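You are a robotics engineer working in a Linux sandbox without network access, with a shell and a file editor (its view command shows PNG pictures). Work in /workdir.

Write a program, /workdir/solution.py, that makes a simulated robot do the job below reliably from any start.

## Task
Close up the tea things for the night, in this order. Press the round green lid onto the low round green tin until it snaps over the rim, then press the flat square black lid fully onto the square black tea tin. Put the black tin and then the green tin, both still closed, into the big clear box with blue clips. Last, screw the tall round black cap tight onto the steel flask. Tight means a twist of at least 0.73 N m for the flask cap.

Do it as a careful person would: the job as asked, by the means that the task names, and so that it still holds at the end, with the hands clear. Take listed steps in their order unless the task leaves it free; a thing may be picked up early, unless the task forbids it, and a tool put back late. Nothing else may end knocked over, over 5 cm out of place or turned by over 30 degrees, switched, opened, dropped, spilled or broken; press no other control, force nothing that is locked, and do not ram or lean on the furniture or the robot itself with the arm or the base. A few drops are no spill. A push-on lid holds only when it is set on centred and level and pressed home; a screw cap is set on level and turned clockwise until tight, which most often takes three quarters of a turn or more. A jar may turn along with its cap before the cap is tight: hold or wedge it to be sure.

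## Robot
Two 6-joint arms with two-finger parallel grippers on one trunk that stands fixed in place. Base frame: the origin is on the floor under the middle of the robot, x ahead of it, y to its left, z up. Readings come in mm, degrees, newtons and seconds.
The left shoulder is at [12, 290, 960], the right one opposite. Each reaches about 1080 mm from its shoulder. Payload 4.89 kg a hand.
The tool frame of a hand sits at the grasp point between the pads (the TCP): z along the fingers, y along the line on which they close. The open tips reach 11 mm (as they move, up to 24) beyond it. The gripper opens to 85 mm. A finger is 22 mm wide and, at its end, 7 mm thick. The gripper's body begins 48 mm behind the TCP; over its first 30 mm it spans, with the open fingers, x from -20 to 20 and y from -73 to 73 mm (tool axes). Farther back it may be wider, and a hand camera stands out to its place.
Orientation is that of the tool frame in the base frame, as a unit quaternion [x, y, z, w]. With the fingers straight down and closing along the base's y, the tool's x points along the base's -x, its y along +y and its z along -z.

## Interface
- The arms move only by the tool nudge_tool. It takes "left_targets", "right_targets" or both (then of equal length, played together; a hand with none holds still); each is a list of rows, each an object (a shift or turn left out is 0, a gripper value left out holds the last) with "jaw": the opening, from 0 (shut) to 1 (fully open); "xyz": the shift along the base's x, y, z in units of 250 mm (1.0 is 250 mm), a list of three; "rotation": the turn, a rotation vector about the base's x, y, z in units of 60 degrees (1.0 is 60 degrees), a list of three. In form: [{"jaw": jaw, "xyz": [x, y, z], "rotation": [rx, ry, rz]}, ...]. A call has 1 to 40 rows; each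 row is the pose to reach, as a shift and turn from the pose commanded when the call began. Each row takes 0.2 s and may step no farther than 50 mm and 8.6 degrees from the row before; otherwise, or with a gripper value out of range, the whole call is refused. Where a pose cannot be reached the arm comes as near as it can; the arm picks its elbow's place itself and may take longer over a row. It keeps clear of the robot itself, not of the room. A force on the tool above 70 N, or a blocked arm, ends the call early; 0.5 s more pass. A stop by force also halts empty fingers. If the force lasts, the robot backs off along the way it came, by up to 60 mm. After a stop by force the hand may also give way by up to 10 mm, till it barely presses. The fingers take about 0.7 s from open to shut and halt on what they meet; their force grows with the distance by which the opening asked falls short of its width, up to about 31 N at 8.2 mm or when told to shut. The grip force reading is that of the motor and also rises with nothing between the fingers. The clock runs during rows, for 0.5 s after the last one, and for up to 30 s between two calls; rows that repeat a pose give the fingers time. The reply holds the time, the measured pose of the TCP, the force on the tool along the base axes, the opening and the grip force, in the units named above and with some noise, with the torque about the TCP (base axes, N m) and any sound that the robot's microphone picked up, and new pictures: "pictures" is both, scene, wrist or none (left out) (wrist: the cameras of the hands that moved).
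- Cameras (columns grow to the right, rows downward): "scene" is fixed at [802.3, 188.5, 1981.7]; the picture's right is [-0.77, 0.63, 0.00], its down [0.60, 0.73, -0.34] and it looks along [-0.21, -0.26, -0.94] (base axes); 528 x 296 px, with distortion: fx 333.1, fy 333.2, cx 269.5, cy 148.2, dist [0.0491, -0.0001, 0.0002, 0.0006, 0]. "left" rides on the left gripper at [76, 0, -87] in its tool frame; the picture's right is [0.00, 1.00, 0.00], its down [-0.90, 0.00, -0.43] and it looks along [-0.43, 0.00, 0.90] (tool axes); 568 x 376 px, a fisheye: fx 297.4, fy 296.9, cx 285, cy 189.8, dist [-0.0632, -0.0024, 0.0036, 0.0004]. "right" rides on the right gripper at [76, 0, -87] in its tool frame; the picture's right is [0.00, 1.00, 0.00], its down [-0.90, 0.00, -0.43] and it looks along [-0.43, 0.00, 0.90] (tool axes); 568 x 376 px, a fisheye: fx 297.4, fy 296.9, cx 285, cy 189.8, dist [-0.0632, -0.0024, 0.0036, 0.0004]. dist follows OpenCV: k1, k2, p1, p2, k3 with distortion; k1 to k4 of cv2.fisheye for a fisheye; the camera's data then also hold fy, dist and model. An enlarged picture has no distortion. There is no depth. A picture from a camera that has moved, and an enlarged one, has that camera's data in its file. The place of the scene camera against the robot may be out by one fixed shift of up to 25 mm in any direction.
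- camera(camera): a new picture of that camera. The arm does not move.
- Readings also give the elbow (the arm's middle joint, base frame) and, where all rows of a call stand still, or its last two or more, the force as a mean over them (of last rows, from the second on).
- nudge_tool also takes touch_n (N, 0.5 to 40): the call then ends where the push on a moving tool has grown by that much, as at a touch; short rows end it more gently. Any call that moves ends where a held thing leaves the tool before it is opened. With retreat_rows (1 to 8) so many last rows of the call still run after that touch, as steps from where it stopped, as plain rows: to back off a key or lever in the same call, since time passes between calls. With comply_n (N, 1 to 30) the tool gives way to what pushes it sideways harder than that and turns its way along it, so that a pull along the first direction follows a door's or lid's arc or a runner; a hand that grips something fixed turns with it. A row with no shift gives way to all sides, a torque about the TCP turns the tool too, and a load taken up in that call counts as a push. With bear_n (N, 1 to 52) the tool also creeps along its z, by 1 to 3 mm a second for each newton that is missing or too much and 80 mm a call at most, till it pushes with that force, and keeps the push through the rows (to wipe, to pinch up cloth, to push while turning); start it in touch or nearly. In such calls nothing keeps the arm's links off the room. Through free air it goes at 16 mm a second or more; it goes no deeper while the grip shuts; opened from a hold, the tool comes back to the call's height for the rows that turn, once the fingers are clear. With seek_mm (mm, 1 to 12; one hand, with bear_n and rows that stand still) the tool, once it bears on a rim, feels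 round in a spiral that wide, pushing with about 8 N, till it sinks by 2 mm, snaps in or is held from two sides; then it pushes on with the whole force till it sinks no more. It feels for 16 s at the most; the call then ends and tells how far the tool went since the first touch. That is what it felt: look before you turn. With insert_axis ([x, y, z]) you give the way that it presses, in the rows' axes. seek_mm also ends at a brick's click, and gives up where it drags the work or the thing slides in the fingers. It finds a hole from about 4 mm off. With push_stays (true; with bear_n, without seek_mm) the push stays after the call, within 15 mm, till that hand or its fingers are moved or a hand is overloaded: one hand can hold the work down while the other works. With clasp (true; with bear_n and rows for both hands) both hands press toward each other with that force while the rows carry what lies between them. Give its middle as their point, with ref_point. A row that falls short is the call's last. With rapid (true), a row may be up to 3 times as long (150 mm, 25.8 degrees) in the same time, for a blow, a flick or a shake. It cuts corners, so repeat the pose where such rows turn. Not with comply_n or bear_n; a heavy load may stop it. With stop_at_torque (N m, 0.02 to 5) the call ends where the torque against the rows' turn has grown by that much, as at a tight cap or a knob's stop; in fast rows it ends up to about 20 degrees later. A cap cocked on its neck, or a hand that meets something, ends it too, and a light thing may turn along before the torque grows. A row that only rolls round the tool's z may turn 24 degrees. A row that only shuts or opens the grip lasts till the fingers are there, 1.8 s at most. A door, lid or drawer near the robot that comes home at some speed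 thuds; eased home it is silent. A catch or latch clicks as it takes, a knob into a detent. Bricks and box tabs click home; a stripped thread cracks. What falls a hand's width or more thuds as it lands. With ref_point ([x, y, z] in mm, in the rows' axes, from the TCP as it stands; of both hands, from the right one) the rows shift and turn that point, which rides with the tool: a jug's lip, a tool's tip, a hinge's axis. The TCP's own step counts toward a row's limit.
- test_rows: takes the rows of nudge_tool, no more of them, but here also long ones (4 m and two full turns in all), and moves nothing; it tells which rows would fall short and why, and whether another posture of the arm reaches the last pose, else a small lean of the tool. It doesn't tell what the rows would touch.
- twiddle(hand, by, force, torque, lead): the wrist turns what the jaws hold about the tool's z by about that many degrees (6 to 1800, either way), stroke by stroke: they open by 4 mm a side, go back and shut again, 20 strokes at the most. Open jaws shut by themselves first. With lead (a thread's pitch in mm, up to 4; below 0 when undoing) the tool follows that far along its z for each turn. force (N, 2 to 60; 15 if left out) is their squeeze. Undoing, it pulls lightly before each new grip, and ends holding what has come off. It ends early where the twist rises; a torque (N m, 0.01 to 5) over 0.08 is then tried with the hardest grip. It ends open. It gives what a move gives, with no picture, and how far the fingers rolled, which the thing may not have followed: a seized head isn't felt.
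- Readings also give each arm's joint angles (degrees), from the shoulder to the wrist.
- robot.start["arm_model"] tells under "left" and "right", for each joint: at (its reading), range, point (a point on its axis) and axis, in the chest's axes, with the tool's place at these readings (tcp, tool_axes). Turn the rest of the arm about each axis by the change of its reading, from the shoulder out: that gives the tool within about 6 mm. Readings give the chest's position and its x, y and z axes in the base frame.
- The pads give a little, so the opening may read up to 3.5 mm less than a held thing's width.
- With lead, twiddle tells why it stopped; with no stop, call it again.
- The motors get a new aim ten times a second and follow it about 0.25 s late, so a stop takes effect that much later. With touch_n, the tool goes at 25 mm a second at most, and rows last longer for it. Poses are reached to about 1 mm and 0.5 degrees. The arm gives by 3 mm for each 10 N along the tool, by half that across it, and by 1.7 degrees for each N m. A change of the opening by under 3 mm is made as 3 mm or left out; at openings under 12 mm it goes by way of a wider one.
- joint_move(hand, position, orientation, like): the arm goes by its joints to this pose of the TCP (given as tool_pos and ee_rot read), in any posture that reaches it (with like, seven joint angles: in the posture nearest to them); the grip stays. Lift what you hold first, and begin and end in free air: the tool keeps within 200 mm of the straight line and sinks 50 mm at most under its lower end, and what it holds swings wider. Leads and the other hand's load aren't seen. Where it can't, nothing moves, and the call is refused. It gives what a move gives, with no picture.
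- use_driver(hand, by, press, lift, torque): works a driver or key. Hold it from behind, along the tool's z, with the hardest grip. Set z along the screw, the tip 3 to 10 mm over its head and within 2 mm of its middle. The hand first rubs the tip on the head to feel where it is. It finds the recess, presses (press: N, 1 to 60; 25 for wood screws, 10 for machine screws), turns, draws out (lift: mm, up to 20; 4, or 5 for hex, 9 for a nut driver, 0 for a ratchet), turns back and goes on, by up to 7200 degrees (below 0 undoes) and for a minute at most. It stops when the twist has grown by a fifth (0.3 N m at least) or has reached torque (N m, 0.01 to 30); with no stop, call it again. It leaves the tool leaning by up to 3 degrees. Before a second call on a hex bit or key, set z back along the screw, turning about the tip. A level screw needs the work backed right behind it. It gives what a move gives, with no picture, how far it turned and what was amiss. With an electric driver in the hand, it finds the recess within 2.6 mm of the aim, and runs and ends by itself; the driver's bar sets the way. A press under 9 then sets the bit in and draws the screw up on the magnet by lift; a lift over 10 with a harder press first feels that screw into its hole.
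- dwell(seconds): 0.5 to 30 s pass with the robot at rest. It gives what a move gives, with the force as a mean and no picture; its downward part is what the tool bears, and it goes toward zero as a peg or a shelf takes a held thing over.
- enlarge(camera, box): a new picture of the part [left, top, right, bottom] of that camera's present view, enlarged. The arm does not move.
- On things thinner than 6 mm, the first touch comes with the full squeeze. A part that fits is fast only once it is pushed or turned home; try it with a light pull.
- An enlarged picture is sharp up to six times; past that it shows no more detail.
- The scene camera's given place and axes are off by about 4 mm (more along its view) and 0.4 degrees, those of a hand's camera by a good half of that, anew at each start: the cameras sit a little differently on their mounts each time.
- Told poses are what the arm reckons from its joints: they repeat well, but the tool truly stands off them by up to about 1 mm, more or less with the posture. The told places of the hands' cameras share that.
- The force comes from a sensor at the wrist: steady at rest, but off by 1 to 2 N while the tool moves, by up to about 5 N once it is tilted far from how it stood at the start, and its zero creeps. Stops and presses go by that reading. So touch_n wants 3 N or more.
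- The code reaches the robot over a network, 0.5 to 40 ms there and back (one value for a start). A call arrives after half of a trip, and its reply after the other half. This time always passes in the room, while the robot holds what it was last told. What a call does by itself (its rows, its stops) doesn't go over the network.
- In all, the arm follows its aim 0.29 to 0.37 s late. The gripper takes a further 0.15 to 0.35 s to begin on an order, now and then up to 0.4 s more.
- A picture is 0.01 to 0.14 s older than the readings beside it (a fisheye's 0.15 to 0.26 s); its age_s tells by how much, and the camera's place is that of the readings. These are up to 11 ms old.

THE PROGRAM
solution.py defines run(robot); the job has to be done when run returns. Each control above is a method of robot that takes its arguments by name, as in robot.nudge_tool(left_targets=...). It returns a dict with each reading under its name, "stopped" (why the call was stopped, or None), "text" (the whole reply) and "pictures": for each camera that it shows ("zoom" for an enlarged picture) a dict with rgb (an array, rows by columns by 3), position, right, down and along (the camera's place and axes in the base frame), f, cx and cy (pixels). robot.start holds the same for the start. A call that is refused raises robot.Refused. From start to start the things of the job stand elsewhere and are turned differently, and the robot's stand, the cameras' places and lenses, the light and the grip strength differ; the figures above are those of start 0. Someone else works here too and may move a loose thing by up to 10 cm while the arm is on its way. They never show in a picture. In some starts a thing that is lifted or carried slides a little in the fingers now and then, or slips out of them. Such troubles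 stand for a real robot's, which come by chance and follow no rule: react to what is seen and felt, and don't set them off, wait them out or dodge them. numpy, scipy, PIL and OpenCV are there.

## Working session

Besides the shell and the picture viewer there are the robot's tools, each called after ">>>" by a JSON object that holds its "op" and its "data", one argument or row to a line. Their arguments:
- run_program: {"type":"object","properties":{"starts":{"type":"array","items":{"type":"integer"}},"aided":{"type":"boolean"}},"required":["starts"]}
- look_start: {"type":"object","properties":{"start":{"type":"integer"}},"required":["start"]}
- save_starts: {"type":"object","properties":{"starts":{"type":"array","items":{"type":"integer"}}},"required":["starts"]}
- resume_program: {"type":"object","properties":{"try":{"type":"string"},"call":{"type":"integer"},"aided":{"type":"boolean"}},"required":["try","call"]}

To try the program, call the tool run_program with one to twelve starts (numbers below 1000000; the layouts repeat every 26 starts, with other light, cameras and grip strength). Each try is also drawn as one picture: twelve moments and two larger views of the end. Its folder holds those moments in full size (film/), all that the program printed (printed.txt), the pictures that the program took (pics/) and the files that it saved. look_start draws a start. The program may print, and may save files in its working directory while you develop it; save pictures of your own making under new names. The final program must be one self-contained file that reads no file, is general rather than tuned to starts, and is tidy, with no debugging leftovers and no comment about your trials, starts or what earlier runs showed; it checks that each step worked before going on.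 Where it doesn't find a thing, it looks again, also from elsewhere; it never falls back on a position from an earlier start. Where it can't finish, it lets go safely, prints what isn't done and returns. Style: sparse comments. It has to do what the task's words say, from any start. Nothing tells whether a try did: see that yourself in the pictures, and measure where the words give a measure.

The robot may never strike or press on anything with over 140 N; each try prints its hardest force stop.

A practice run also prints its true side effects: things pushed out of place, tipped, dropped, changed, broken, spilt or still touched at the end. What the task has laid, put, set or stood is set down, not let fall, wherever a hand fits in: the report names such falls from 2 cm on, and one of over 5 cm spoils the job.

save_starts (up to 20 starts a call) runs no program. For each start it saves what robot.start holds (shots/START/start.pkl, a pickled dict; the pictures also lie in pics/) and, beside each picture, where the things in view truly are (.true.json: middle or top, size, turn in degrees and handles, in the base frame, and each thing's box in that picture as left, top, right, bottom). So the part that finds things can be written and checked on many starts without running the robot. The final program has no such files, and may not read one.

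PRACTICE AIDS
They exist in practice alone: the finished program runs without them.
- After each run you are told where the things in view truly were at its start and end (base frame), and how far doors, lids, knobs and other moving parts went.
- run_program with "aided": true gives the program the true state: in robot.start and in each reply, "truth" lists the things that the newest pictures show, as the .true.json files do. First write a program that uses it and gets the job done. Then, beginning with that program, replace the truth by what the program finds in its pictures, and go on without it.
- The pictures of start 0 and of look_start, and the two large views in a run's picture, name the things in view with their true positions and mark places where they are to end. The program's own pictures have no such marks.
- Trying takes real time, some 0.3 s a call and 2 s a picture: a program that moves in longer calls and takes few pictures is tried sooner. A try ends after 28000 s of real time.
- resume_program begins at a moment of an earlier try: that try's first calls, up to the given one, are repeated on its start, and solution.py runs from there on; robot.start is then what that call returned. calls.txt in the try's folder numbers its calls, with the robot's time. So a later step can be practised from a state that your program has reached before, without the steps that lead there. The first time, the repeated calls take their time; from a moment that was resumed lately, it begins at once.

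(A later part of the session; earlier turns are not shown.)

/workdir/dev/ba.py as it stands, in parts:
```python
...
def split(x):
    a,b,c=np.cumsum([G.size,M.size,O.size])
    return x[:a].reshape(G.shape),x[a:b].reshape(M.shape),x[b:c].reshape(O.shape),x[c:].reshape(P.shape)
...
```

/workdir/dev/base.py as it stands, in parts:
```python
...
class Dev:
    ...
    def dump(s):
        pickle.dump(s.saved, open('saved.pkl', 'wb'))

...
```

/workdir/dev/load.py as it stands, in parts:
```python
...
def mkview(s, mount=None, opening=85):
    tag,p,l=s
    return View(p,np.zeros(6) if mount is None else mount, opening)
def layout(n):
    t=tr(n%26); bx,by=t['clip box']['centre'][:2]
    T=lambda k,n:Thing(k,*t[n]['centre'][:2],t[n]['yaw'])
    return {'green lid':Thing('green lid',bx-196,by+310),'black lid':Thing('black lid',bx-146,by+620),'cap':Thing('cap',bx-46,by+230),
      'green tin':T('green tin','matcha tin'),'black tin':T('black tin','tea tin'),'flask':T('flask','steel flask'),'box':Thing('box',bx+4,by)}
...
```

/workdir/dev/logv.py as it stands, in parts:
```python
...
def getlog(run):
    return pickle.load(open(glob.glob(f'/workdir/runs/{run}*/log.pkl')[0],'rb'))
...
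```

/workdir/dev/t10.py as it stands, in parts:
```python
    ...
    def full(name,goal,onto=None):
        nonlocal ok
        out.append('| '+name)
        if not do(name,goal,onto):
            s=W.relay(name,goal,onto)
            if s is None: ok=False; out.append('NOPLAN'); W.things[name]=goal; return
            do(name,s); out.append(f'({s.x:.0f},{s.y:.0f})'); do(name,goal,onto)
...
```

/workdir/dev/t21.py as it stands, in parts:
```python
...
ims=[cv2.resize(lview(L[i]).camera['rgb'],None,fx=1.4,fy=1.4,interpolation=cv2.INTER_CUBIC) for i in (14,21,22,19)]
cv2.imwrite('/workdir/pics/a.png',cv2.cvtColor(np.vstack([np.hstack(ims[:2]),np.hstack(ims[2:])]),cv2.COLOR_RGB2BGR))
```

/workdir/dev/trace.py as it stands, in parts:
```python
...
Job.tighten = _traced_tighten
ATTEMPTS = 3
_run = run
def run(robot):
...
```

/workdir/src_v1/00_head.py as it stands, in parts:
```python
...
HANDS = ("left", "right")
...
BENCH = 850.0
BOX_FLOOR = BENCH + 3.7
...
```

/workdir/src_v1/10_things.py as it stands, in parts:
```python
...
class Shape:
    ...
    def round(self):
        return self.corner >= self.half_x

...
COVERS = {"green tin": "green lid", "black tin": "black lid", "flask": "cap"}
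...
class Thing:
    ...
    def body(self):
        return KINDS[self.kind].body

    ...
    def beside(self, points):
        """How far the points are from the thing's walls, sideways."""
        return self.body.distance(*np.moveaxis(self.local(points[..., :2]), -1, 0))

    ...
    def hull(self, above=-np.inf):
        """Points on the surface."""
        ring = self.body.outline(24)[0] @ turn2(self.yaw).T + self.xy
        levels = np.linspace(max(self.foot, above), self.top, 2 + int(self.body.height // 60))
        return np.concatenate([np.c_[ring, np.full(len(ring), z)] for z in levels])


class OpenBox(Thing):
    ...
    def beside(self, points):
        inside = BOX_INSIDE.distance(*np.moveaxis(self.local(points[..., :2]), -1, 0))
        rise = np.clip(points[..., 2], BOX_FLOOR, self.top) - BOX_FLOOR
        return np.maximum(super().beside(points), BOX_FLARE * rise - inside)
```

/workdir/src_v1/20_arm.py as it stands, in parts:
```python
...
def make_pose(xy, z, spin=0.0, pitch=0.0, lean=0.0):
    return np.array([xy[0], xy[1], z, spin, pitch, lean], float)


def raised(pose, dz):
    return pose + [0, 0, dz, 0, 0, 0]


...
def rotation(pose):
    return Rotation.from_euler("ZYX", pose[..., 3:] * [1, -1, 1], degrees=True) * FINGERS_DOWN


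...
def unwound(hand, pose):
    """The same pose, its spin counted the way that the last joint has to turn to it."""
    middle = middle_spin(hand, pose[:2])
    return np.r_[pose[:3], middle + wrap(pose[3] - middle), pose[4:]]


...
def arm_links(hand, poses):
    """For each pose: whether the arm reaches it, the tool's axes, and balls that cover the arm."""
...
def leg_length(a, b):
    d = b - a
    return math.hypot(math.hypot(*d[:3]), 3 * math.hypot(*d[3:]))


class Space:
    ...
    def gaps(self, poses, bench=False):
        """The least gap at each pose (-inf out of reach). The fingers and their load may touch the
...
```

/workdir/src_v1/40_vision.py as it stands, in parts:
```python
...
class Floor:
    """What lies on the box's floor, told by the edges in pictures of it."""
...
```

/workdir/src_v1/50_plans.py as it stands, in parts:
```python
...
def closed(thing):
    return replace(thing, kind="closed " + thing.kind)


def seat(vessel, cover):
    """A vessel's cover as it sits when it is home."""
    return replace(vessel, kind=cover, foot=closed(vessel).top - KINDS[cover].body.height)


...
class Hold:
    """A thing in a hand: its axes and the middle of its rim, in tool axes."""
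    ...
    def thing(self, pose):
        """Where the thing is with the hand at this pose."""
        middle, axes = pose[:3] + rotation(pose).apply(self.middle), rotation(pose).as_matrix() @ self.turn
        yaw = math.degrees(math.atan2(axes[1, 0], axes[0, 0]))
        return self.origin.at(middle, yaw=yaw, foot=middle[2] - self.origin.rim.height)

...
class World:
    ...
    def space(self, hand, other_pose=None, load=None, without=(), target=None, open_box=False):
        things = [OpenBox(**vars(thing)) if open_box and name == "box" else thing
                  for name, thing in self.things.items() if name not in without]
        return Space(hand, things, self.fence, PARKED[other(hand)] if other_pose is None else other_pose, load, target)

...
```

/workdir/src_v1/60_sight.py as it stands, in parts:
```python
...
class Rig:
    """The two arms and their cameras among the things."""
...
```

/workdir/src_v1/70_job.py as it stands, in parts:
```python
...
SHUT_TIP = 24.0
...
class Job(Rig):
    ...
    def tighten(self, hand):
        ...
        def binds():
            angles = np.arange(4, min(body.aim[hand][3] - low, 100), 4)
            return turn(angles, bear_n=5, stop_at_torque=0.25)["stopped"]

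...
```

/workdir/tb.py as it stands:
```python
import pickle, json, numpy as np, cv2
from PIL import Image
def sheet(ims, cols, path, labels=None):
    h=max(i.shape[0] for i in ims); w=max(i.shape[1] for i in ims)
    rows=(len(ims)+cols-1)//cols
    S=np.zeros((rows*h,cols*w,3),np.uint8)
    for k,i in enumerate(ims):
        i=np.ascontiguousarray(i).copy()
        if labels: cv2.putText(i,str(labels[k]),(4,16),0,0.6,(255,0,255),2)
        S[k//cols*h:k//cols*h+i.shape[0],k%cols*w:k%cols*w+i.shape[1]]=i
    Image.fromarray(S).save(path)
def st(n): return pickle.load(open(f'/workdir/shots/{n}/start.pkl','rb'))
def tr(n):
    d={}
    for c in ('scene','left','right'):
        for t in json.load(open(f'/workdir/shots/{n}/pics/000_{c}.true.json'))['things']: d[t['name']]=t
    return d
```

```bash
cd /workdir && grep -B8 -A3 "left the tool" runs/010_start0/printed.txt | cut -c1-220; echo; for f in runs/02*/trace.txt runs/019*/trace.txt; do grep -hE " take (left|right) (green|black) lid" $f | awk '{print $(NF>7?7:NF)}'; done | sort | uniq -c; grep -h -E "\. fit (green lid|black lid|cap|closed (green|black) tin) \[[-0-9.]+, [-0-9.]+, [-0-9.]+, [-0-9.]+\] q" runs/02*/trace.txt | awk -F'[][]' '{split($2,a,","); if (a[1]<30 && a[1]>1.5) print}' | sed 's/  */ /g' | head -50
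```

```text
  File "<frozen runpy>", line 88, in _run_code
  File "solution.py", line 442, in run
    b.follow(h, [raised(b.aim[h], 30)]); pic(b, h, 'held', *N)
    ~~~~~~~~^^^^^^^^^^^^^^^^^^^^^^^^^^^
  File "solution.py", line 389, in follow
    raise Trouble(f"the {hand} arm was {reply['stopped']}")
<run_path>.Trouble: the left arm was stopped in row 4 (left hand): the held thing left the tool; the commanded pose is now the measured one

     77 0
     10 12
 227.8 #102 . fit closed black tin [1.98, 0.0, 0.0, 0.08] q0.47
 227.8 #102 . fit closed black tin [2.27, 0.24, 1.33, 0.09] q0.67
 227.8 #102 . fit closed black tin [7.4, -2.35, -3.63, 0.08] q0.53
 232.3 #104 . fit closed black tin [2.4, -0.0, 0.0, 0.07] q0.41
 232.3 #104 . fit closed black tin [2.38, 0.44, 1.12, 0.06] q0.59
 90.6 #40 . fit green lid [3.25, -0.0, -0.0, -0.15] q0.57
 294.4 #133 . fit closed green tin [15.14, -0.0, 0.0, 0.13] q0.54
 131.9 #60 . fit black lid [4.65, 0.0, 0.0, 0.06] q0.95
 131.9 #60 . fit black lid [4.67, 0.0, -0.0, 0.06] q0.95
 131.9 #60 . fit black lid [4.69, 0.0, -0.0, 0.06] q0.95
 134.3 #62 . fit black lid [4.3, 0.0, 0.0, -0.04] q0.87
 134.3 #62 . fit black lid [4.32, 0.0, -0.0, -0.04] q0.87
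 231.8 #109 . fit closed black tin [3.39, 0.0, -0.0, 0.01] q0.83
 235.8 #111 . fit closed black tin [5.12, -0.58, 1.68, -0.04] q0.76
 433.9 #213 . fit cap [2.0, 0.0, 0.0, 0.16] q0.46
 227.7 #107 . fit closed black tin [2.95, 2.12, -6.06, -0.02] q0.60
 237.1 #112 . fit closed black tin [20.07, 0.0, 0.0, -0.23] q0.60
 237.1 #112 . fit closed black tin [5.41, 2.39, 0.98, 0.07] q0.68
 237.1 #112 . fit closed black tin [19.62, 0.11, 1.07, -0.13] q0.58
 241.0 #114 . fit closed black tin [5.23, 2.71, 1.2, 0.08] q0.68
 241.0 #114 . fit closed black tin [19.52, 0.5, 1.04, -0.12] q0.63
 88.2 #37 . fit green lid [5.78, -0.0, -0.0, -0.1] q0.54
 86.7 #36 . fit green lid [3.3, -0.0, -0.0, -0.08] q0.51
 314.1 #149 . fit closed green tin [6.49, 0.0, 0.0, 0.09] q0.52
 223.2 #104 . fit closed black tin [7.15, -2.9, -3.25, 0.08] q0.53
 227.6 #106 . fit closed black tin [2.17, -0.42, 1.64, 0.07] q0.61
 227.6 #106 . fit closed black tin [6.67, -2.52, -3.1, 0.1] q0.57
 220.9 #105 . fit closed black tin [2.11, -1.54, 1.64, -0.05] q0.60
 220.9 #105 . fit closed black tin [7.2, 0.37, -8.1, -0.04] q0.64
 224.8 #107 . fit closed black tin [1.74, -1.64, 1.66, -0.04] q0.63
 224.8 #107 . fit closed black tin [6.96, 0.15, -8.13, -0.04] q0.64
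 136.6 #64 . fit black lid [2.81, 0.0, -0.0, 0.38] q0.85
 136.6 #64 . fit black lid [2.83, 0.0, -0.0, 0.38] q0.85
 138.9 #66 . fit black lid [3.21, 0.0, -0.0, 0.3] q0.74
 138.9 #66 . fit black lid [3.24, 0.0, -0.0, 0.3] q0.74
 228.6 #103 . fit closed black tin [7.68, 0.75, -8.72, 0.03] q0.62
 90.1 #40 . fit green lid [5.85, -0.0, -0.0, -0.08] q0.69
 294.9 #140 . fit closed green tin [1.89, -1.34, -2.81, 0.17] q0.69
 433.1 #218 . fit cap [2.49, 0.0, 0.0, 0.04] q0.45
 162.2 #64 . fit green lid [7.65, -0.0, -0.0, -0.01] q0.51
 305.3 #133 . fit closed black tin [3.04, 1.8, -6.29, 0.01] q0.68
 305.3 #133 . fit closed black tin [11.43, -1.85, 0.24, 0.06] q0.51
 309.5 #135 . fit closed black tin [2.77, 1.7, -6.44, 0.0] q0.68
 309.5 #135 . fit closed black tin [16.59, -4.05, 0.45, 0.21] q0.56
 86.5 #37 . fit green lid [3.92, -0.0, -0.0, 0.11] q0.62
 255.1 #124 . fit closed black tin [6.7, -2.24, -4.37, -0.01] q0.54
 259.5 #126 . fit closed black tin [1.91, -0.15, 0.62, 0.05] q0.59
 87.7 #37 . fit green lid [4.82, -0.0, -0.0, -0.0] q0.56
 227.3 #103 . fit closed black tin [1.63, -0.05, 1.12, 0.06] q0.60
 85.4 #37 . fit green lid [5.2, -0.0, -0.0, 0.0] q0.58
```

```bash
cd /workdir && ls dev; cat dev/t10.py; cat dev/load.py; cat dev/logv.py; nproc; free -g
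```

```text
ba.py
base.py
e1.py
e2.py
e3.py
e4.py
kin.py
load.py
logv.py
mk.sh
sub.py
sum.sh
t1.py
t10.py
t11.py
t12.py
t13.py
t14.py
t15.py
t16.py
t17.py
t18.py
t19.py
t2.py
t20.py
t21.py
t3.py
t4.py
t5.py
t6.py
t7.py
t8.py
t9.py
test_cap.py
tr.sh
trace.py
util.py
from load import *
S=pickle.load(open("/workdir/runs/005_start13/saved.pkl","rb")); FLOOR=Floor([mkview(s,np.array([-0.02,-0.09,0,-1.75,0.45,0])) for s in S[:2]],layout(13)["box"])
def check(L, verbose=True):
    W=World(); W.things=dict(L); W.mark_out(); out=[]; ok=True
    def route(hand,a,b,load=None,without=(),op=None,cc=4):
        nonlocal ok
        w=W.space(hand,op,load,without).route(a,b,cc*(load is not None))
        if w is None: ok=False; out.append(f'NOROUTE{np.round(a).tolist()}{np.round(b).tolist()}'); 
        return w
    def do(name,goal,onto=None):
        nonlocal ok
        room,hand,pitch=W.carry(name,goal,onto)
        if hand is None: return False
        t=W.things[name]; g=W.access(hand,grips(t,pitch),t,[name])[1]
        v=W.viewpoint(W.space(hand),name,raised(g,60)); route(hand,PARKED[hand],v); route(hand,v,raised(g,KINDS[t.kind].depth+12))
        H=Hold(name,t,g); del W.things[name]; p=W.access(hand,H.placings(goal),goal,[onto],near=g)[1]; at=raised(g,30)
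        look=onto or ('box' if goal.foot>BENCH else None)
        if look:
            v=W.viewpoint(W.space(hand,load=H.hull()),look,raised(p,80),hold=H); route(hand,at,v,H.hull()); at=v
        up=(W.things[look].top-goal.foot if look else 10)+15
        route(hand,at,raised(p,up),H.hull()); W.things[name]=goal
        out.append(f'{hand[0]}{pitch}:{room:.0f}'); return True
    def full(name,goal,onto=None):
        nonlocal ok
        out.append('| '+name)
        if not do(name,goal,onto):
            s=W.relay(name,goal,onto)
            if s is None: ok=False; out.append('NOPLAN'); W.things[name]=goal; return
            do(name,s); out.append(f'({s.x:.0f},{s.y:.0f})'); do(name,goal,onto)
    try:
        for tin in ('green tin','black tin'):
            lid=COVERS[tin]; full(lid,seat(W.things[tin],lid),tin); del W.things[lid]; W.things[tin]=closed(W.things[tin])
        for tin in ('black tin','green tin'):
            off=W.box_spot(tin,FLOOR); full(tin,W.in_box(tin,off)); out.append(str(off))
        holder,grip,spot=W.flask_station(HANDS); f=W.things['flask']
        room,g=W.access(holder,side_grips(f),f,['flask'])
        v=W.viewpoint(W.space(holder),'flask',raised(g,150)); route(holder,PARKED[holder],v); route(holder,v,backed(g,90))
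        H=Hold('flask',f,g); w=route(holder,raised(g,18),raised(grip,18),H.hull(),['flask'],cc=40)
        out.append(f'| flask {holder} {room:.0f} ({f.x:.0f},{f.y:.0f})->({spot.x:.0f},{spot.y:.0f}) spin {g[3]:.0f}->{grip[3]:.0f} look {v[3]:.0f},{v[4]:.0f} climb {max(p[2] for p in w)-g[2] if w else 0:.0f} legs {len(sampled(w,22)) if w else 0}')
    except Trouble as e: ok=False; out.append(str(e))
    return ok,' '.join(out)
if __name__=='__main__':
    for n in range(20):
        t0=time.time(); ok,s=check(layout(n)); print(n,'' if ok else 'BAD',s,f'{time.time()-t0:.0f}s',flush=True)
import sys, glob, time; sys.path[:0]=['/workdir','/workdir/dev']
from tb import *
exec(''.join(open(f).read() for f in sorted(glob.glob('/workdir/src/[0-9]*.py'))))
np.set_printoptions(precision=2,suppress=True,linewidth=200)
def mkview(s, mount=None, opening=85):
    tag,p,l=s
    return View(p,np.zeros(6) if mount is None else mount, opening)
def layout(n):
    t=tr(n%26); bx,by=t['clip box']['centre'][:2]
    T=lambda k,n:Thing(k,*t[n]['centre'][:2],t[n]['yaw'])
    return {'green lid':Thing('green lid',bx-196,by+310),'black lid':Thing('black lid',bx-146,by+620),'cap':Thing('cap',bx-46,by+230),
      'green tin':T('green tin','matcha tin'),'black tin':T('black tin','tea tin'),'flask':T('flask','steel flask'),'box':Thing('box',bx+4,by)}
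def survey_data(n):
    f=glob.glob(f'/workdir/runs/01[23]_start{n}/saved.pkl')[0]
    return pickle.load(open(f,'rb'))
from load import *
def getlog(run):
    return pickle.load(open(glob.glob(f'/workdir/runs/{run}*/log.pkl')[0],'rb'))
def lview(e, mount=None):
    p={**e['pic'],'rgb':cv2.imdecode(e['png'],1)}
    m=e['mount'] if mount is None else mount
    return View(p,np.zeros(6) if m is None else m,e['width'])
def lthing(d): return Thing(**d)
NAMES = {'green tin': 'matcha tin', 'black tin': 'tea tin', 'flask': 'steel flask', 'green lid': 'matcha tin lid', 'black lid': 'lid', 'cap': 'flask cap', 'box': 'clip box'}
def ltruth(e,name):
    for t in e['truth'] or []:
        if t['name']==NAMES[name]: return t
def overlay(v, items, scale=2, crop=None, gain=1.0):
    """items: (kind, turn, top, colour)"""
    im=np.clip(v.camera['rgb']*gain,0,255).astype(np.uint8)
    im=cv2.resize(im,None,fx=scale,fy=scale,interpolation=cv2.INTER_CUBIC)
    allp=[]
    for kind,turn,top,col in items:
        pts,n,t=outline_points(kind,turn,top,v.position,80)
        px=v.project(pts@turn.T+top); allp.append(px)
        for q in px: cv2.circle(im,(int((q[0]+.5)*scale),int((q[1]+.5)*scale)),1,col,-1)
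    if crop:
        c=np.concatenate(allp).mean(0)*scale; r=crop
        x0=int(np.clip(c[0]-r,0,im.shape[1]-2*r)); y0=int(np.clip(c[1]-r,0,im.shape[0]-2*r))
        im=im[y0:y0+2*r,x0:x0+2*r]
    return im
def item(t,col=(255,0,0)): return (t.kind,turn3(t.yaw),t.rim_middle,col)
def helditem(e,col=(255,255,0)):
    h=e['hold']; ax=rotation(e['pose']).as_matrix()
    return (h['origin']['kind'],ax@h['turn'],e['pose'][:3]+ax@h['middle'],col)
2
               total        used        free      shared  buff/cache   available
Mem:               3           0           3           0           0           3
Swap:              0           0           0
```

```bash
cd /workdir && ls runs | tr '\n' ' '; echo; head -c 1500 runs/023_start100/calls.txt; echo; cat shots/0/pics/*scene.true.json | head -c 1500
```

```text
002_start0 003_start0 004_start12 005_start13 006_start13 007_start13 008_start13 009_start13 010_start0 011_start0 012_start26 012_start27 012_start28 012_start29 012_start30 012_start31 012_start32 012_start33 012_start34 012_start35 013_start36 013_start37 013_start38 013_start39 013_start40 013_start41 013_start42 013_start43 013_start44 013_start45 014_start13 015_start0 016_start0 016_start13 016_start3 016_start8 017_start0 017_start13 017_start3 017_start8 018_start0 018_start13 018_start3 018_start8 019_start0 019_start13 019_start17 019_start18 020_start1 020_start17 020_start2 020_start4 020_start5 020_start6 020_start7 020_start9 021_start0 021_start13 021_start53 021_start54 021_start55 021_start56 021_start62 021_start63 021_start64 021_start66 021_start67 021_start68 022_start20 022_start21 022_start22 022_start23 022_start24 022_start25 023_start100 023_start101 023_start102 023_start103 023_start104 023_start105 023_start106 023_start107 023_start108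 023_start109 023_start110 023_start111 
1 3.3 s nudge_tool
2 6.8 s nudge_tool
3 10.0 s nudge_tool
4 10.0 s camera
5 12.8 s nudge_tool
6 12.8 s camera
7 18.0 s nudge_tool
8 22.3 s nudge_tool
9 22.4 s camera
10 27.5 s nudge_tool
11 29.6 s nudge_tool
12 32.7 s nudge_tool
13 32.8 s camera
14 35.5 s nudge_tool
15 35.5 s camera
16 41.0 s nudge_tool
17 43.5 s nudge_tool
18 43.5 s camera
19 55.0 s nudge_tool
20 57.1 s nudge_tool
21 57.1 s camera
22 61.5 s nudge_tool
23 61.5 s camera
24 65.7 s nudge_tool
25 65.7 s camera
26 69.7 s nudge_tool
27 69.7 s camera
28 72.8 s nudge_tool
29 72.9 s camera
30 74.7 s nudge_tool
31 76.6 s nudge_tool
32 78.5 s nudge_tool
33 80.6 s nudge_tool
34 83.2 s nudge_tool
35 83.2 s camera
36 85.5 s nudge_tool
37 85.6 s camera
38 86.8 s nudge_tool
39 92.3 s nudge_tool
40 94.2 s nudge_tool
41 95.9 s nudge_tool
42 97.9 s nudge_tool
43 99.6 s nudge_tool
44 99.7 s camera
45 101.5 s nudge_tool
46 103.8 s nudge_tool
47 106.5 s nudge_tool
48 108.9 s nudge_tool
49 110.7 s nudge_tool
50 113.2 s nudge_tool
51 115.9 s nudge_tool
52 115.9 s camera
53 117.9 s nudge_tool
54 119.0 s nudge_tool
55 120.1 s nudge_tool
56 121.2 s nudge_tool
57 122.3 s nudge_tool
58 124.5 s nudge_tool
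59 126.2 s nudge_tool
60 128.3 s nudge_tool
61 132.5 s nudge_tool
62 132.5 s camera
63 135.0 s nudge_tool
64 135.0 s camera
65 136.3 s nudge_tool
66 137.4 s nudge_tool
67 138.5 s nudge_tool
68 139.6 s nudge_tool
69 140.8 s nudge_tool
70 142.1 s nudge_tool
71 146.8 s nudge_tool
72 148.9 s nudge_tool
73 150.4 s nudge_tool
74 152.3 s nudge_
{"time_s": 0.0, "things": [{"name": "matcha tin", "centre": [563.0, 86.0, 872.0], "size": [72.0, 72.0, 44.0], "yaw": -176.0, "tilt": 0, "foot_top_z": [850.0, 894.0], "box": [293, 179, 316, 203]}, {"name": "tea tin", "centre": [753.0, 196.0, 906.0], "size": [74.0, 74.0, 113.0], "yaw": 65.0, "tilt": 0, "foot_top_z": [850.0, 963.0], "box": [269, 239, 298, 270]}, {"name": "clip box", "centre": [796.0, -350.0, 900.0], "size": [226.0, 336.0, 100.0], "yaw": -90.0, "tilt": 0, "foot_top_z": [850.0, 950.0], "box": [112, 87, 222, 184]}, {"name": "steel flask", "centre": [939.0, -90.0, 990.0], "size": [78.0, 78.0, 280.0], "yaw": 61.0, "tilt": 0, "foot_top_z": [850.0, 1130.0], "box": [147, 198, 196, 235]}]}
```

```bash
cd /workdir/dev && cat > lay.py <<'EOF'
from logv import *
def all_layouts():
    L={n:layout(n) for n in range(20)}
    for n in range(20,26):
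        log=getlog(f'022_start{n}')
        L[n]={k:Thing(**v) for k,v in log[6]['things'].items()}
    return L
if __name__=='__main__':
    L=all_layouts(); pickle.dump({n:{k:vars(t) for k,t in l.items()} for n,l in L.items()},open('layouts.pkl','wb'))
    for n,l in L.items():
        b=l['box'].xy
        print(n,b.round(),*[f"{k}:{(l[k].xy-b).round()}" for k in ('green tin','black tin','flask')], (l['cap'].xy-b).round(), 'gaps', *[f"{np.linalg.norm(l[a].xy-l[c].xy):.0f}" for a,c in (('green tin','black tin'),('black tin','flask'),('green tin','flask'))], 'min', f"{min(np.linalg.norm(l[a].xy-l[c].xy) for a in ('green tin','black tin','flask') for c in ('cap','green lid','black lid')):.0f}")
EOF
python lay.py
```

```text
0 [ 800. -350.] green tin:[-237.  436.] black tin:[-47. 546.] flask:[139. 260.] [-50. 230.] gaps 220 341 415 min 127
1 [ 700. -300.] green tin:[-184.  489.] black tin:[ 73. 757.] flask:[137. 308.] [-50. 230.] gaps 371 454 369 min 135
2 [ 750. -300.] green tin:[-162.  425.] black tin:[-16. 566.] flask:[242. 424.] [-50. 230.] gaps 203 294 404 min 121
3 [ 750. -300.] green tin:[-253.  500.] black tin:[-19. 636.] flask:[244. 352.] [-50. 230.] gaps 271 387 519 min 132
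4 [ 600. -300.] green tin:[-32. 369.] black tin:[185. 503.] flask:[316. 232.] [-50. 230.] gaps 255 301 374 min 140
5 [ 650. -350.] green tin:[-42. 487.] black tin:[-47. 348.] flask:[332. 279.] [-50. 230.] gaps 139 385 428 min 118
6 [ 800. -300.] green tin:[-296.  419.] black tin:[-30. 570.] flask:[ 98. 514.] [-50. 230.] gaps 306 140 405 min 130
7 [ 850. -250.] green tin:[-206.  455.] black tin:[-73. 352.] flask:[ 67. 338.] [-50. 230.] gaps 168 141 297 min 124
8 [ 800. -350.] green tin:[ 37. 544.] black tin:[144. 442.] flask:[128. 229.] [-50. 230.] gaps 148 214 328 min 178
9 [ 600. -300.] green tin:[-10. 514.] black tin:[257. 486.] flask:[285. 327.] [-50. 230.] gaps 268 161 349 min 176
10 [ 600. -300.] green tin:[-26. 607.] black tin:[  3. 517.] flask:[335. 311.] [-50. 230.] gaps 95 391 467 min 125
11 [ 800. -250.] green tin:[-295.  547.] black tin:[ 81. 731.] flask:[ 73. 444.] [-50. 230.] gaps 419 287 382 min 162
12 [ 750. -200.] green tin:[-259.  592.] black tin:[111. 523.] flask:[-40. 345.] [-50. 230.] gaps 376 233 330 min 113
13 [ 750. -250.] green tin:[-256.  674.] black tin:[ 61. 547.] flask:[ -7. 435.] [-50. 230.] gaps 341 131 345 min 119
14 [ 700. -250.] green tin:[-266.  497.] black tin:[148. 592.] flask:[-57. 480.] [-50. 230.] gaps 425 234 210 min 168
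15 [ 650. -350.] green tin:[-139.  218.] black tin:[  9. 688.] flask:[329. 359.] [-50. 230.] gaps 493 459 489 min 90
16 [ 800. -300.] green tin:[-13. 394.] black tin:[ 87. 556.] flask:[205. 534.] [-50. 230.] gaps 190 120 259 min 168
17 [ 550. -350.] green tin:[-181.  496.] black tin:[238. 653.] flask:[267. 173.] [-50. 230.] gaps 447 481 552 min 128
18 [ 850. -300.] green tin:[-190.  500.] black tin:[ 11. 420.] flask:[-95. 359.] [-50. 230.] gaps 216 122 170 min 116
19 [ 650. -350.] green tin:[-123.  451.] black tin:[-21. 458.] flask:[333. 329.] [-50. 230.] gaps 102 377 472 min 161
20 [ 802. -249.] green tin:[-81. 369.] black tin:[ -6. 663.] flask:[165. 444.] [-51. 228.] gaps 303 278 257 min 133
21 [ 748. -300.] green tin:[-270.  582.] black tin:[ 45. 714.] flask:[183. 477.] [-48. 228.] gaps 342 274 465 min 126
22 [ 748. -351.] green tin:[-210.  435.] black tin:[ 66. 450.] flask:[261. 498.] [-51. 231.] gaps 276 201 475 min 123
23 [ 748. -252.] green tin:[-78. 486.] black tin:[ 24. 732.] flask:[219. 156.] [-48. 231.] gaps 266 608 444 min 149
24 [ 751. -249.] green tin:[-105.  501.] black tin:[ 81. 600.] flask:[ 27. 387.] [-51. 228.] gaps 211 220 174 min 120
25 [ 697. -294.] green tin:[-288.  612.] black tin:[117. 675.] flask:[177. 528.] [-48. 222.] gaps 410 159 473 min 138
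```

```bash
cd /workdir/dev && cat > mock.py <<'EOF'
"""Kinematic stand-in with perfect sight: runs the real planning code on made-up layouts."""
import load
from load import *
import io, contextlib
G=load.__dict__
S=pickle.load(open("/workdir/runs/005_start13/saved.pkl","rb")); FLOOR=Floor([mkview(s,np.array([-0.02,-0.09,0,-1.75,0.45,0])) for s in S[:2]],layout(13)["box"])
class Sim:
    def __init__(s,L):
        s.true=dict(L); s.held={}; s.turned=0; s.length=0; s.notes=[]; s.least=99
        s.pose={'left':make_pose((347.5,171.6),1339.7),'right':make_pose((349.4,-168.6),1283.6)}; s.width={h:85.0 for h in HANDS}
SIM=None
class MBody(Body):
    def __init__(s,robot):
        s.snaps=0; s.readings={f'{h}_moment':[0,0,0] for h in HANDS}; s.aim={h:SIM.pose[h].copy() for h in HANDS}
    def pose(s,h): return unwound(h,SIM.pose[h])
    def width(s,h): return SIM.width[h]
    def weight(s,h): return 4.0 if h in SIM.held and SIM.held[h].thing(SIM.pose[h]).foot>BENCH+3 else 0.0
    def play(s,h,poses,jaw=None,**o):
        stopped=None; poses=np.array([unwound(h,p) for p in poses])
        if not arm_links(h,poses)[0].all(): SIM.notes.append(f'UNREACHED{np.round(poses[~arm_links(h,poses)[0]][0]).tolist()}')
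        for p in poses:
            if 'touch_n' in o:
                under=None
                if h in SIM.held:
                    H=SIM.held[h]; t=H.thing(p); floor=BENCH
                    for n,v in SIM.true.items():
                        if n!=H.name and v.beside(t.xy)<0: floor=max(floor,BOX_FLOOR if n=='box' else seat(v,H.name).foot+1 if v.kind in COVERS else 0)
                    under=floor-t.foot
                elif SIM.width[h]<10:
                    tip=p[:3]+rotation(p).apply([11*np.sign(round(p[4])),0,SHUT_TIP]); under=max(v.top for v in SIM.true.values() if v.beside(tip[:2])<0)-tip[2]
                if under is not None and under>0: SIM.pose[h]=raised(p,under); stopped='touch'; break
            if 'stop_at_torque' in o:
                SIM.turned+=4
                if SIM.turned>280: stopped='torque'; s.readings[f'{h}_moment']=[0,0,1.0]; break
            SIM.length+=leg_length(SIM.pose[h],p); SIM.pose[h]=p.copy()
        if jaw==0:
            near=[(np.linalg.norm(v.xy-SIM.pose[h][:2]),n) for n,v in SIM.true.items() if n!='box' and -25<v.top-SIM.pose[h][2]<130 and SIM.pose[h][2]-v.top<10]
            d,n=min(near,default=(99,None))
            if d<15:
                SIM.width[h]=2*SIM.true[n].body.half_y
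                if not(n=='flask' and SIM.pose[h][4]<60): SIM.held[h]=Hold(n,SIM.true[n],SIM.pose[h])
                else: SIM.width[h]=75
            else: SIM.width[h]=0
        elif jaw==1:
            SIM.width[h]=85.0
            if h in SIM.held:
                H=SIM.held.pop(h); t=H.thing(SIM.pose[h]); t=replace(t,kind=SIM.true[H.name].kind); SIM.true[H.name]=t if t.foot>BENCH+2 else replace(t,foot=BENCH)
                for v,c in COVERS.items():
                    if c==H.name and np.linalg.norm(SIM.true[v].xy-t.xy)<5: del SIM.true[c]; SIM.true[v]=closed(SIM.true[v]); s.snaps+=1
        s.aim[h]=s.pose(h) if stopped else poses[-1]
        return {'stopped':stopped,f'{h}_moment':s.readings[f'{h}_moment']}
class V: mount=np.ones(6)
def fit(views,kind,place,start,*a,**k): return np.array(start,float),1.0
G.update(Body=MBody,refine=lambda v,t,*a,**k:(t,1.0),fit_outline=fit,Floor=lambda *a:FLOOR)
Rig.look=lambda s,h,name=None:V()
Rig.recognise=lambda s,v,n:replace(SIM.true[n],kind=s.things[n].kind)
Rig.identify=lambda s,v,names:{n:SIM.true.get(n) for n in names}
_take=Job.take
def take(s,h,n,pitch,*a): SIM.notes.append(f'{n.replace(" ","")}:{h[0]}{pitch}'); return _take(s,h,n,pitch,*a)
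Job.take=take
_mf=Job.move_flask
def mf(s,h,spot,*a): SIM.notes.append(f'flask:{h[0]}{np.linalg.norm(spot.xy-s.things["flask"].xy):.0f}'); return _mf(s,h,spot,*a)
Job.move_flask=mf
G['ATTEMPTS']=2
def simulate(L):
    global SIM
    SIM=Sim(L); out=io.StringIO()
    with contextlib.redirect_stdout(out):
        try: run(None)
        except Exception as e:
            import traceback; print('CRASH',traceback.format_exc()[-600:])
    return out.getvalue().replace('\n',' '),' '.join(SIM.notes),SIM.length
def known(n): return {k:Thing(**v) for k,v in pickle.load(open('/workdir/dev/layouts.pkl','rb'))[n].items()}
def made_up(seed):
    r=np.random.default_rng(seed)
    b=np.array([r.choice([550,600,650,700,750,750,800,800,850]),r.choice([-350,-350,-300,-300,-300,-250,-250,-200])],float)
    L={'box':Thing('box',*b),'green lid':Thing('green lid',*(b+[-200,310])),'black lid':Thing('black lid',*(b+[-150,620])),'cap':Thing('cap',*(b+[-50,230]))}
    for k,lo,hi,xr,gap in (('green tin',(-310,210),(50,690),(360,860),90),('black tin',(-85,335),(270,770),(560,960),100),('flask',(-105,150),(345,545),(630,1025),110)):
        while True:
            p=b+r.uniform(lo,hi)
            if xr[0]<p[0]<xr[1] and all(np.linalg.norm(p-t.xy)>gap for t in L.values()) and L['box'].beside(p)>70: break
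        L[k]=Thing(k,*p,r.uniform(-180,180))
    return L
def one(n):
    t0=time.process_time(); text,notes,length=simulate(known(n) if n<26 else made_up(n))
    return f"{n} {'ok ' if text=='Done. ' and 'UNREACHED' not in notes else 'BAD' if 'Done.' not in text else 'meh'} {notes} {length/1000:.1f}m {time.process_time()-t0:.0f}s {'' if text=='Done. ' else text}"
if __name__=='__main__':
    import multiprocessing as mp
    ns=range(int(sys.argv[1]),int(sys.argv[2])) if len(sys.argv)==3 else [int(a) for a in sys.argv[1].split(',')]
    with mp.Pool(2) as pool:
        for line in pool.imap(one,ns): print(line,flush=True)
EOF
export OMP_NUM_THREADS=1 OPENBLAS_NUM_THREADS=1; time python mock.py 0 26
```

```text
0 ok  greenlid:l0 blacklid:l0 blacktin:r24 greentin:r0 flask:l288 cap:r0 flask:l288 22.6m 6s 
1 ok  greenlid:l0 blacklid:l0 blacktin:l24 greentin:r0 flask:l223 cap:r0 flask:l223 23.6m 6s 
2 ok  greenlid:l0 blacklid:l0 blacktin:l24 greentin:r0 flask:l377 cap:r0 flask:l377 23.9m 4s 
3 ok  greenlid:l0 blacklid:l12 blacktin:l24 greentin:r0 flask:l374 cap:r0 flask:l374 24.4m 6s 
4 ok  greenlid:l0 blacklid:l0 blacktin:l0 greentin:r0 flask:l349 cap:r0 flask:l349 23.7m 6s 
5 ok  greenlid:l0 blacklid:l0 blacktin:r0 greentin:r0 flask:l335 cap:r0 flask:l335 22.1m 5s 
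6 ok  greenlid:l0 blacklid:l12 blacktin:l36 greentin:r0 flask:l307 cap:r0 flask:l307 24.0m 7s 
7 ok  greenlid:l0 blacklid:l0 blacktin:r12 greentin:r0 flask:l281 cap:r0 flask:l281 21.7m 5s 
8 ok  greenlid:l0 blacklid:l24 blacktin:l24 blacktin:r0 greentin:r24 flask:l286 cap:r0 flask:l286 28.0m 15s 
9 ok  greenlid:l0 blacklid:l0 blacktin:l0 greentin:r0 flask:l290 cap:r0 flask:l290 23.5m 6s 
10 ok  greenlid:l12 blacklid:l0 blacktin:l0 greentin:r0 flask:l342 cap:r0 flask:l342 23.6m 6s 
11 ok  greenlid:l0 blacklid:l0 blacktin:l24 greentin:r0 flask:l286 cap:r0 flask:l286 24.6m 7s 
12 ok  greenlid:l0 blacklid:l0 blacktin:l12 greentin:r-24 flask:l138 cap:r0 flask:l138 23.5m 7s 
13 ok  greenlid:l0 blacklid:l0 blacktin:l0 blacktin:r0 greentin:r-24 flask:l177 cap:r0 flask:l177 24.8m 12s 
14 ok  greenlid:l0 blacklid:l0 blacktin:l12 greentin:r0 flask:l138 cap:r0 flask:l138 22.8m 8s 
15 ok  greenlid:r0 blacklid:l0 blacktin:l24 greentin:r0 flask:l319 cap:r0 flask:l319 24.6m 6s 
16 ok  greenlid:l0 blacklid:l0 blacktin:l36 greentin:r0 flask:l406 cap:r0 flask:l406 25.9m 4s 
17 ok  greenlid:l0 blacklid:l0 blacktin:l12 greentin:r0 flask:l137 cap:r0 flask:l137 23.5m 4s 
18 BAD greenlid:l12 blacklid:l0 blacktin:l0 blacktin:l0 19.5m 7s Trouble: the left arm has no clear way. Trouble: the left arm has no clear way. Not done: putting the black tin into the box, putting the green tin into the box, screwing the cap onto the flask, putting the flask back. 
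19 ok  greenlid:l12 blacklid:l0 blacktin:r0 greentin:r0 flask:l326 cap:r0 flask:l326 22.1m 5s 
20 ok  greenlid:l0 blacklid:l0 blacktin:l24 greentin:r0 flask:l372 cap:r0 flask:l372 24.4m 3s 
21 ok  greenlid:l0 blacklid:l0 blacktin:l24 greentin:r0 flask:l322 cap:r0 flask:l322 24.0m 7s 
22 ok  greenlid:l0 blacklid:l0 blacktin:r24 greentin:r0 flask:l371 cap:r0 flask:l371 22.3m 4s 
23 ok  greenlid:l0 blacklid:l0 blacktin:l12 greentin:r-12 flask:l399 cap:r0 flask:l399 24.6m 4s 
24 ok  greenlid:l0 blacklid:l0 blacktin:l24 greentin:r24 flask:l187 cap:r0 flask:l187 23.8m 6s 
25 ok  greenlid:l0 blacklid:l0 blacktin:l12 greentin:r0 flask:l308 cap:r0 flask:l308 23.9m 7s 
real	1m24.016s
user	2m38.947s
sys	0m2.764s
```

```bash
cd /workdir/dev && export OMP_NUM_THREADS=1 OPENBLAS_NUM_THREADS=1; time python mock.py 100 240 > m1.txt; grep -c " ok " m1.txt; grep -v " ok " m1.txt | sed 's/Not done: \([^,]*\).*/ND \1/' | cut -c1-260
```

```text
124
100 BAD greenlid:l0 12.5m 7s Trouble: the black lid can't be brought to its place. Trouble: the black lid can't be brought to its place. ND closing the black tin
119 BAD greenlid:l0 blacklid:l12 13.7m 2s Trouble: the left arm has no clear way. Trouble: the left arm has no clear way. ND closing the black tin
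127 BAD greenlid:r0 12.9m 8s Trouble: the black lid can't be brought to its place. Trouble: the black lid can't be brought to its place. ND closing the black tin
169 BAD greenlid:l0 blacklid:l24 13.9m 1s Trouble: the left arm has no clear way. Trouble: the left arm has no clear way. ND closing the black tin
179 BAD greenlid:l0 blacklid:l0 blacktin:l0 blacktin:r0 greentin:r-12 24.5m 10s Trouble: there is no place where both hands get at the flask. Trouble: there is no place where both hands get at the flask. ND screwing the cap onto the flask
183 BAD greenlid:l0 blacklid:l0 blacktin:l36 greentin:l0 greentin:r0 24.1m 23s Trouble: there is no place where both hands get at the flask. Trouble: there is no place where both hands get at the flask. ND screwing the cap onto the flask
187 BAD greenlid:l0 blacklid:l12 14.6m 6s Trouble: the left arm has no clear way. Trouble: the left arm has no clear way. ND closing the black tin
197 BAD greenlid:l0 blacklid:l0 blacktin:l36 greentin:l0 greentin:r0 25.2m 18s Trouble: there is no place where both hands get at the flask. Trouble: there is no place where both hands get at the flask. ND screwing the cap onto the flask
208 BAD greenlid:l0 blacklid:l0 blacktin:l36 greentin:l0 greentin:r0 24.3m 17s Trouble: there is no place where both hands get at the flask. Trouble: there is no place where both hands get at the flask. ND screwing the cap onto the flask
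209 BAD greenlid:l0 blacklid:l24 blacktin:l36 greentin:l0 greentin:r0 22.9m 28s Trouble: there is no place where both hands get at the flask. Trouble: there is no place where both hands get at the flask. ND screwing the cap onto the flask
216 BAD greenlid:l0 blacklid:l0 blacktin:l36 greentin:l0 greentin:r0 24.0m 16s Trouble: there is no place where both hands get at the flask. Trouble: there is no place where both hands get at the flask. ND screwing the cap onto the flask
217 BAD greenlid:l0 blacklid:l0 blacktin:l24 greentin:l0 greentin:r0 flask:l444 cap:r0 flask:l444 flask:l444 30.3m 18s Trouble: the left hand has no room at the closed flask. Trouble: the left hand has no room at the closed flask. ND putting the flask back. 
222 BAD greenlid:l0 11.9m 9s Trouble: the black lid can't be brought to its place. Trouble: the black lid can't be brought to its place. ND closing the black tin
229 BAD greenlid:l0 blacklid:l12 blacktin:l12 greentin:r0 flask:l418 cap:r0 flask:l418 flask:l418 29.7m 4s Trouble: the left hand has no room at the closed flask. Trouble: the left hand has no room at the closed flask. ND putting the flask back. 
237 BAD greenlid:l0 blacklid:l0 blacktin:r12 greentin:l0 greentin:r0 flask:l363 cap:r0 flask:l363 flask:l363 29.3m 22s Trouble: the left hand has no room at the closed flask. Trouble: the left hand has no room at the closed flask. ND putting the flask back. 
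238 BAD greenlid:l0 blacklid:l12 13.5m 1s Trouble: the left arm has no clear way. Trouble: the left arm has no clear way. ND closing the black tin
real	9m0.494s
user	17m20.708s
sys	0m14.867s
```

```bash
cd /workdir/dev && cat > draw.py <<'EOF'
from mock import *
def draw(L,title,extra=(),s=0.28):
    im=np.full((int(900*s),int(1300*s),3),255,np.uint8)
    P=lambda p:(int((750-p[1])*s),int((1150-p[0])*s))
    for x in range(300,1200,100): cv2.line(im,P((x,750)),P((x,-550)),(225,225,225) if x%500 else (170,170,170),1)
    for y in range(-500,800,100): cv2.line(im,P((250,y)),P((1150,y)),(225,225,225) if y else (170,170,170),1)
    col={'green lid':(120,220,120),'green tin':(0,130,0),'black lid':(160,160,160),'black tin':(0,0,0),'cap':(200,120,0),'flask':(0,0,230),'box':(230,200,170)}
    for n,t in L.items():
        cv2.fillPoly(im,[np.array([P(p) for p in t.hull()[:24]])],col[n])
    for p in extra: cv2.circle(im,P(p),2,(255,0,255),-1)
    cv2.putText(im,str(title),(4,14),0,0.5,(0,0,0),1); cv2.rectangle(im,(0,0),(im.shape[1]-1,im.shape[0]-1),(0,0,0),1)
    return im
def sheet(ims,w=4):
    while len(ims)%w: ims.append(ims[0]*0)
    cv2.imwrite('/workdir/pics/a.png',np.vstack([np.hstack(ims[i:i+w]) for i in range(0,len(ims),w)]))
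if __name__=='__main__':
    sheet([draw(known(n) if n<26 else made_up(n),n) for n in map(int,sys.argv[1].split(','))])
EOF
rm -f ../pics/a.png; python draw.py 100,127,222,18,119,169,187,238,179,183,197,208,209,217,229,237
```

```text
(no output)
```

View /workdir/pics/a.png

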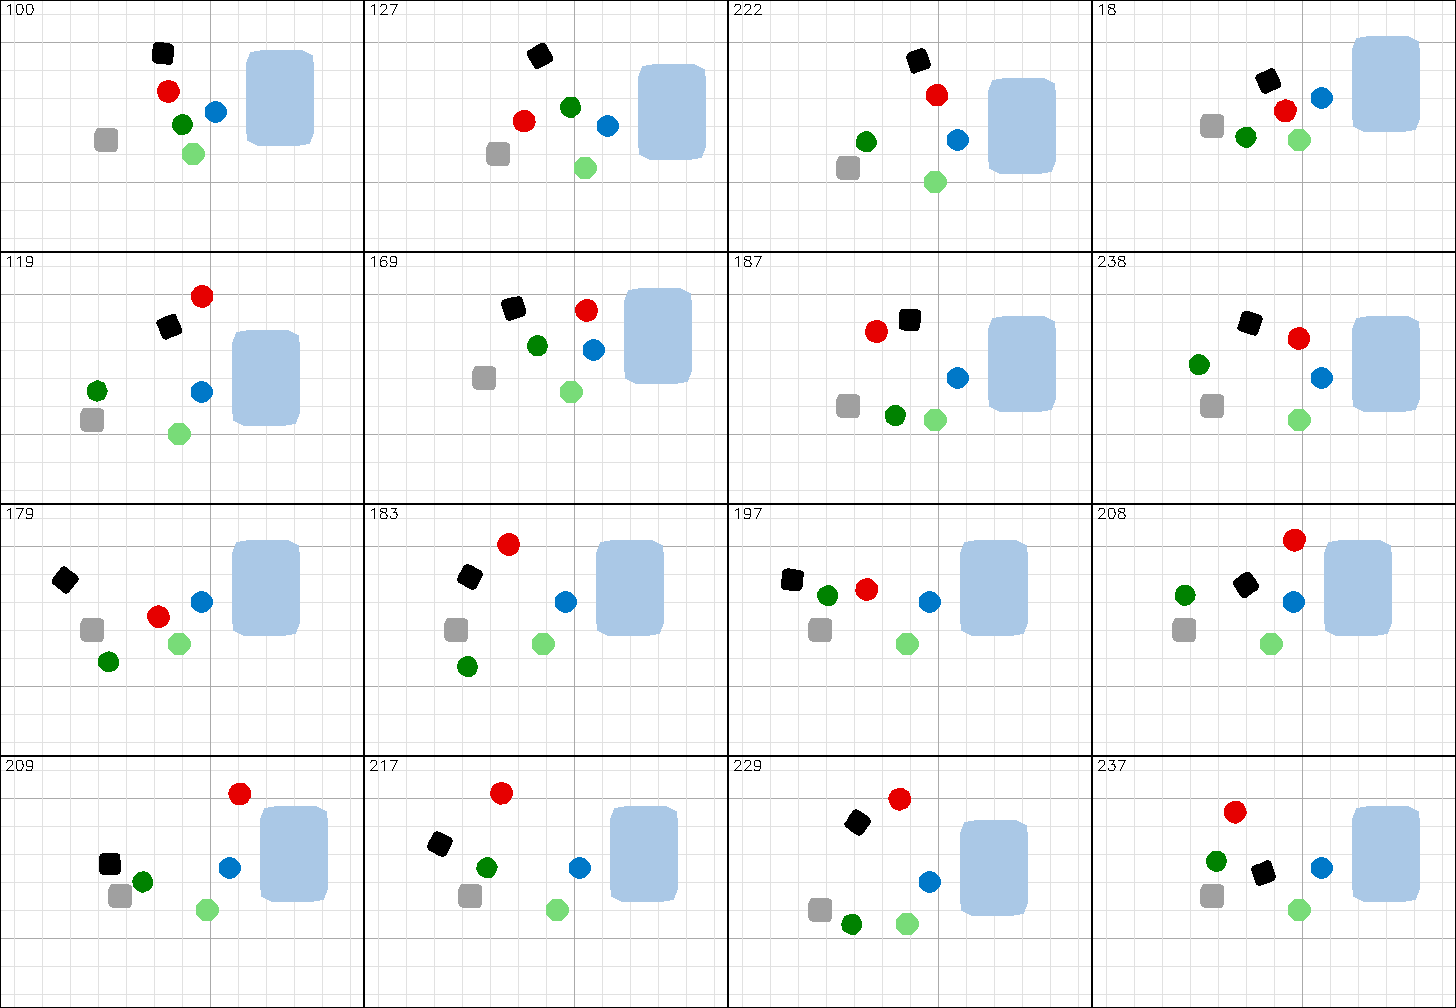

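```bash
cd /workdir/dev && cat > t22.py <<'EOF'
import mock
from mock import *
import traceback
_way=Rig.way
def way(s,h,pose,cc):
    try: return _way(s,h,pose,cc)
    except Trouble:
        sp=s.space(h); a,b=s.body.aim[h],unwound(h,pose)
        print('\nNOWAY',[f.name for f in traceback.extract_stack()[-6:-1]],h,a.round(),b.round(),'gaps',sp.gaps(np.array([a,b]),True).round(),'up a',sp.gaps(np.array([raised(a,z) for z in (20,40,80,120,200,280)]),True).round(),'up b',sp.gaps(np.array([raised(b,z) for z in (20,40,80,120,200,280)]),True).round(),file=sys.stderr)
        raise
Rig.way=way
G['ATTEMPTS']=1
for n in map(int,sys.argv[1].split(',')): print(one(n)[:150])
EOF
export OMP_NUM_THREADS=1 OPENBLAS_NUM_THREADS=1; python t22.py 18,119,169,187,238 2>&1
```

```text
NOWAY ['take', 'take', 'grip_from_above', 'grasp', 'go'] left [ 830.  106. 1140. -156.  -12.    0.] [ 861.  120.  989. -156.    0.    0.] gaps [40. 12.] up a [ 40. -inf -inf -inf -inf -inf] up b [ 12.  12. -inf -inf -inf -inf]

NOWAY ['perform', '<lambda>', 'close_tin', 'press', 'go'] left [ 893.  149. 1048.   23.   12.    0.] [ 884.  145. 1010.   23.    0.    0.] gaps [ 40. -inf] up a [ 40.  40. -inf -inf -inf -inf] up b [-inf -inf -inf -inf -inf -inf]

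NOWAY ['perform', '<lambda>', 'close_tin', 'press', 'go'] left [ 927.  251. 1037.  121.  -12.    0.] [ 955.  216. 1012.   16.   12.    0.] gaps [ 39. -inf] up a [ 40. -inf -inf -inf -inf -inf] up b [-inf -inf -inf -inf -inf -inf]

NOWAY ['perform', '<lambda>', 'close_tin', 'press', 'go'] left [ 867.   63. 1026. -137.  -24.    0.] [ 908.  106. 1012.   88.  -36.    0.] gaps [ 40. -31.] up a [ 40.  40. -inf -inf -inf -inf] up b [-25. -inf -inf -inf -inf -inf]

NOWAY ['perform', '<lambda>', 'close_tin', 'press', 'go'] left [ 905.  183. 1048.  -18.   12.    0.] [ 896.  186. 1010.  -18.    0.    0.] gaps [ 40. -inf] up a [ 40.  40. -inf -inf -inf -inf] up b [-inf -inf -inf -inf -inf -inf]
18 BAD greenlid:l12 blacklid:l0 blacktin:l0 14.9m 4s Trouble: the left arm has no clear way. Not done: putting the black tin into the box, putting the
119 BAD greenlid:l0 blacklid:l12 9.0m 1s Trouble: the left arm has no clear way. Not done: closing the black tin, putting the black tin into the box, 
169 BAD greenlid:l0 blacklid:l24 9.1m 1s Trouble: the left arm has no clear way. Not done: closing the black tin, putting the black tin into the box, 
187 BAD greenlid:l0 blacklid:l12 9.8m 3s Trouble: the left arm has no clear way. Not done: closing the black tin, putting the black tin into the box, 
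238 BAD greenlid:l0 blacklid:l12 8.7m 1s Trouble: the left arm has no clear way. Not done: closing the black tin, putting the black tin into the box, 
```

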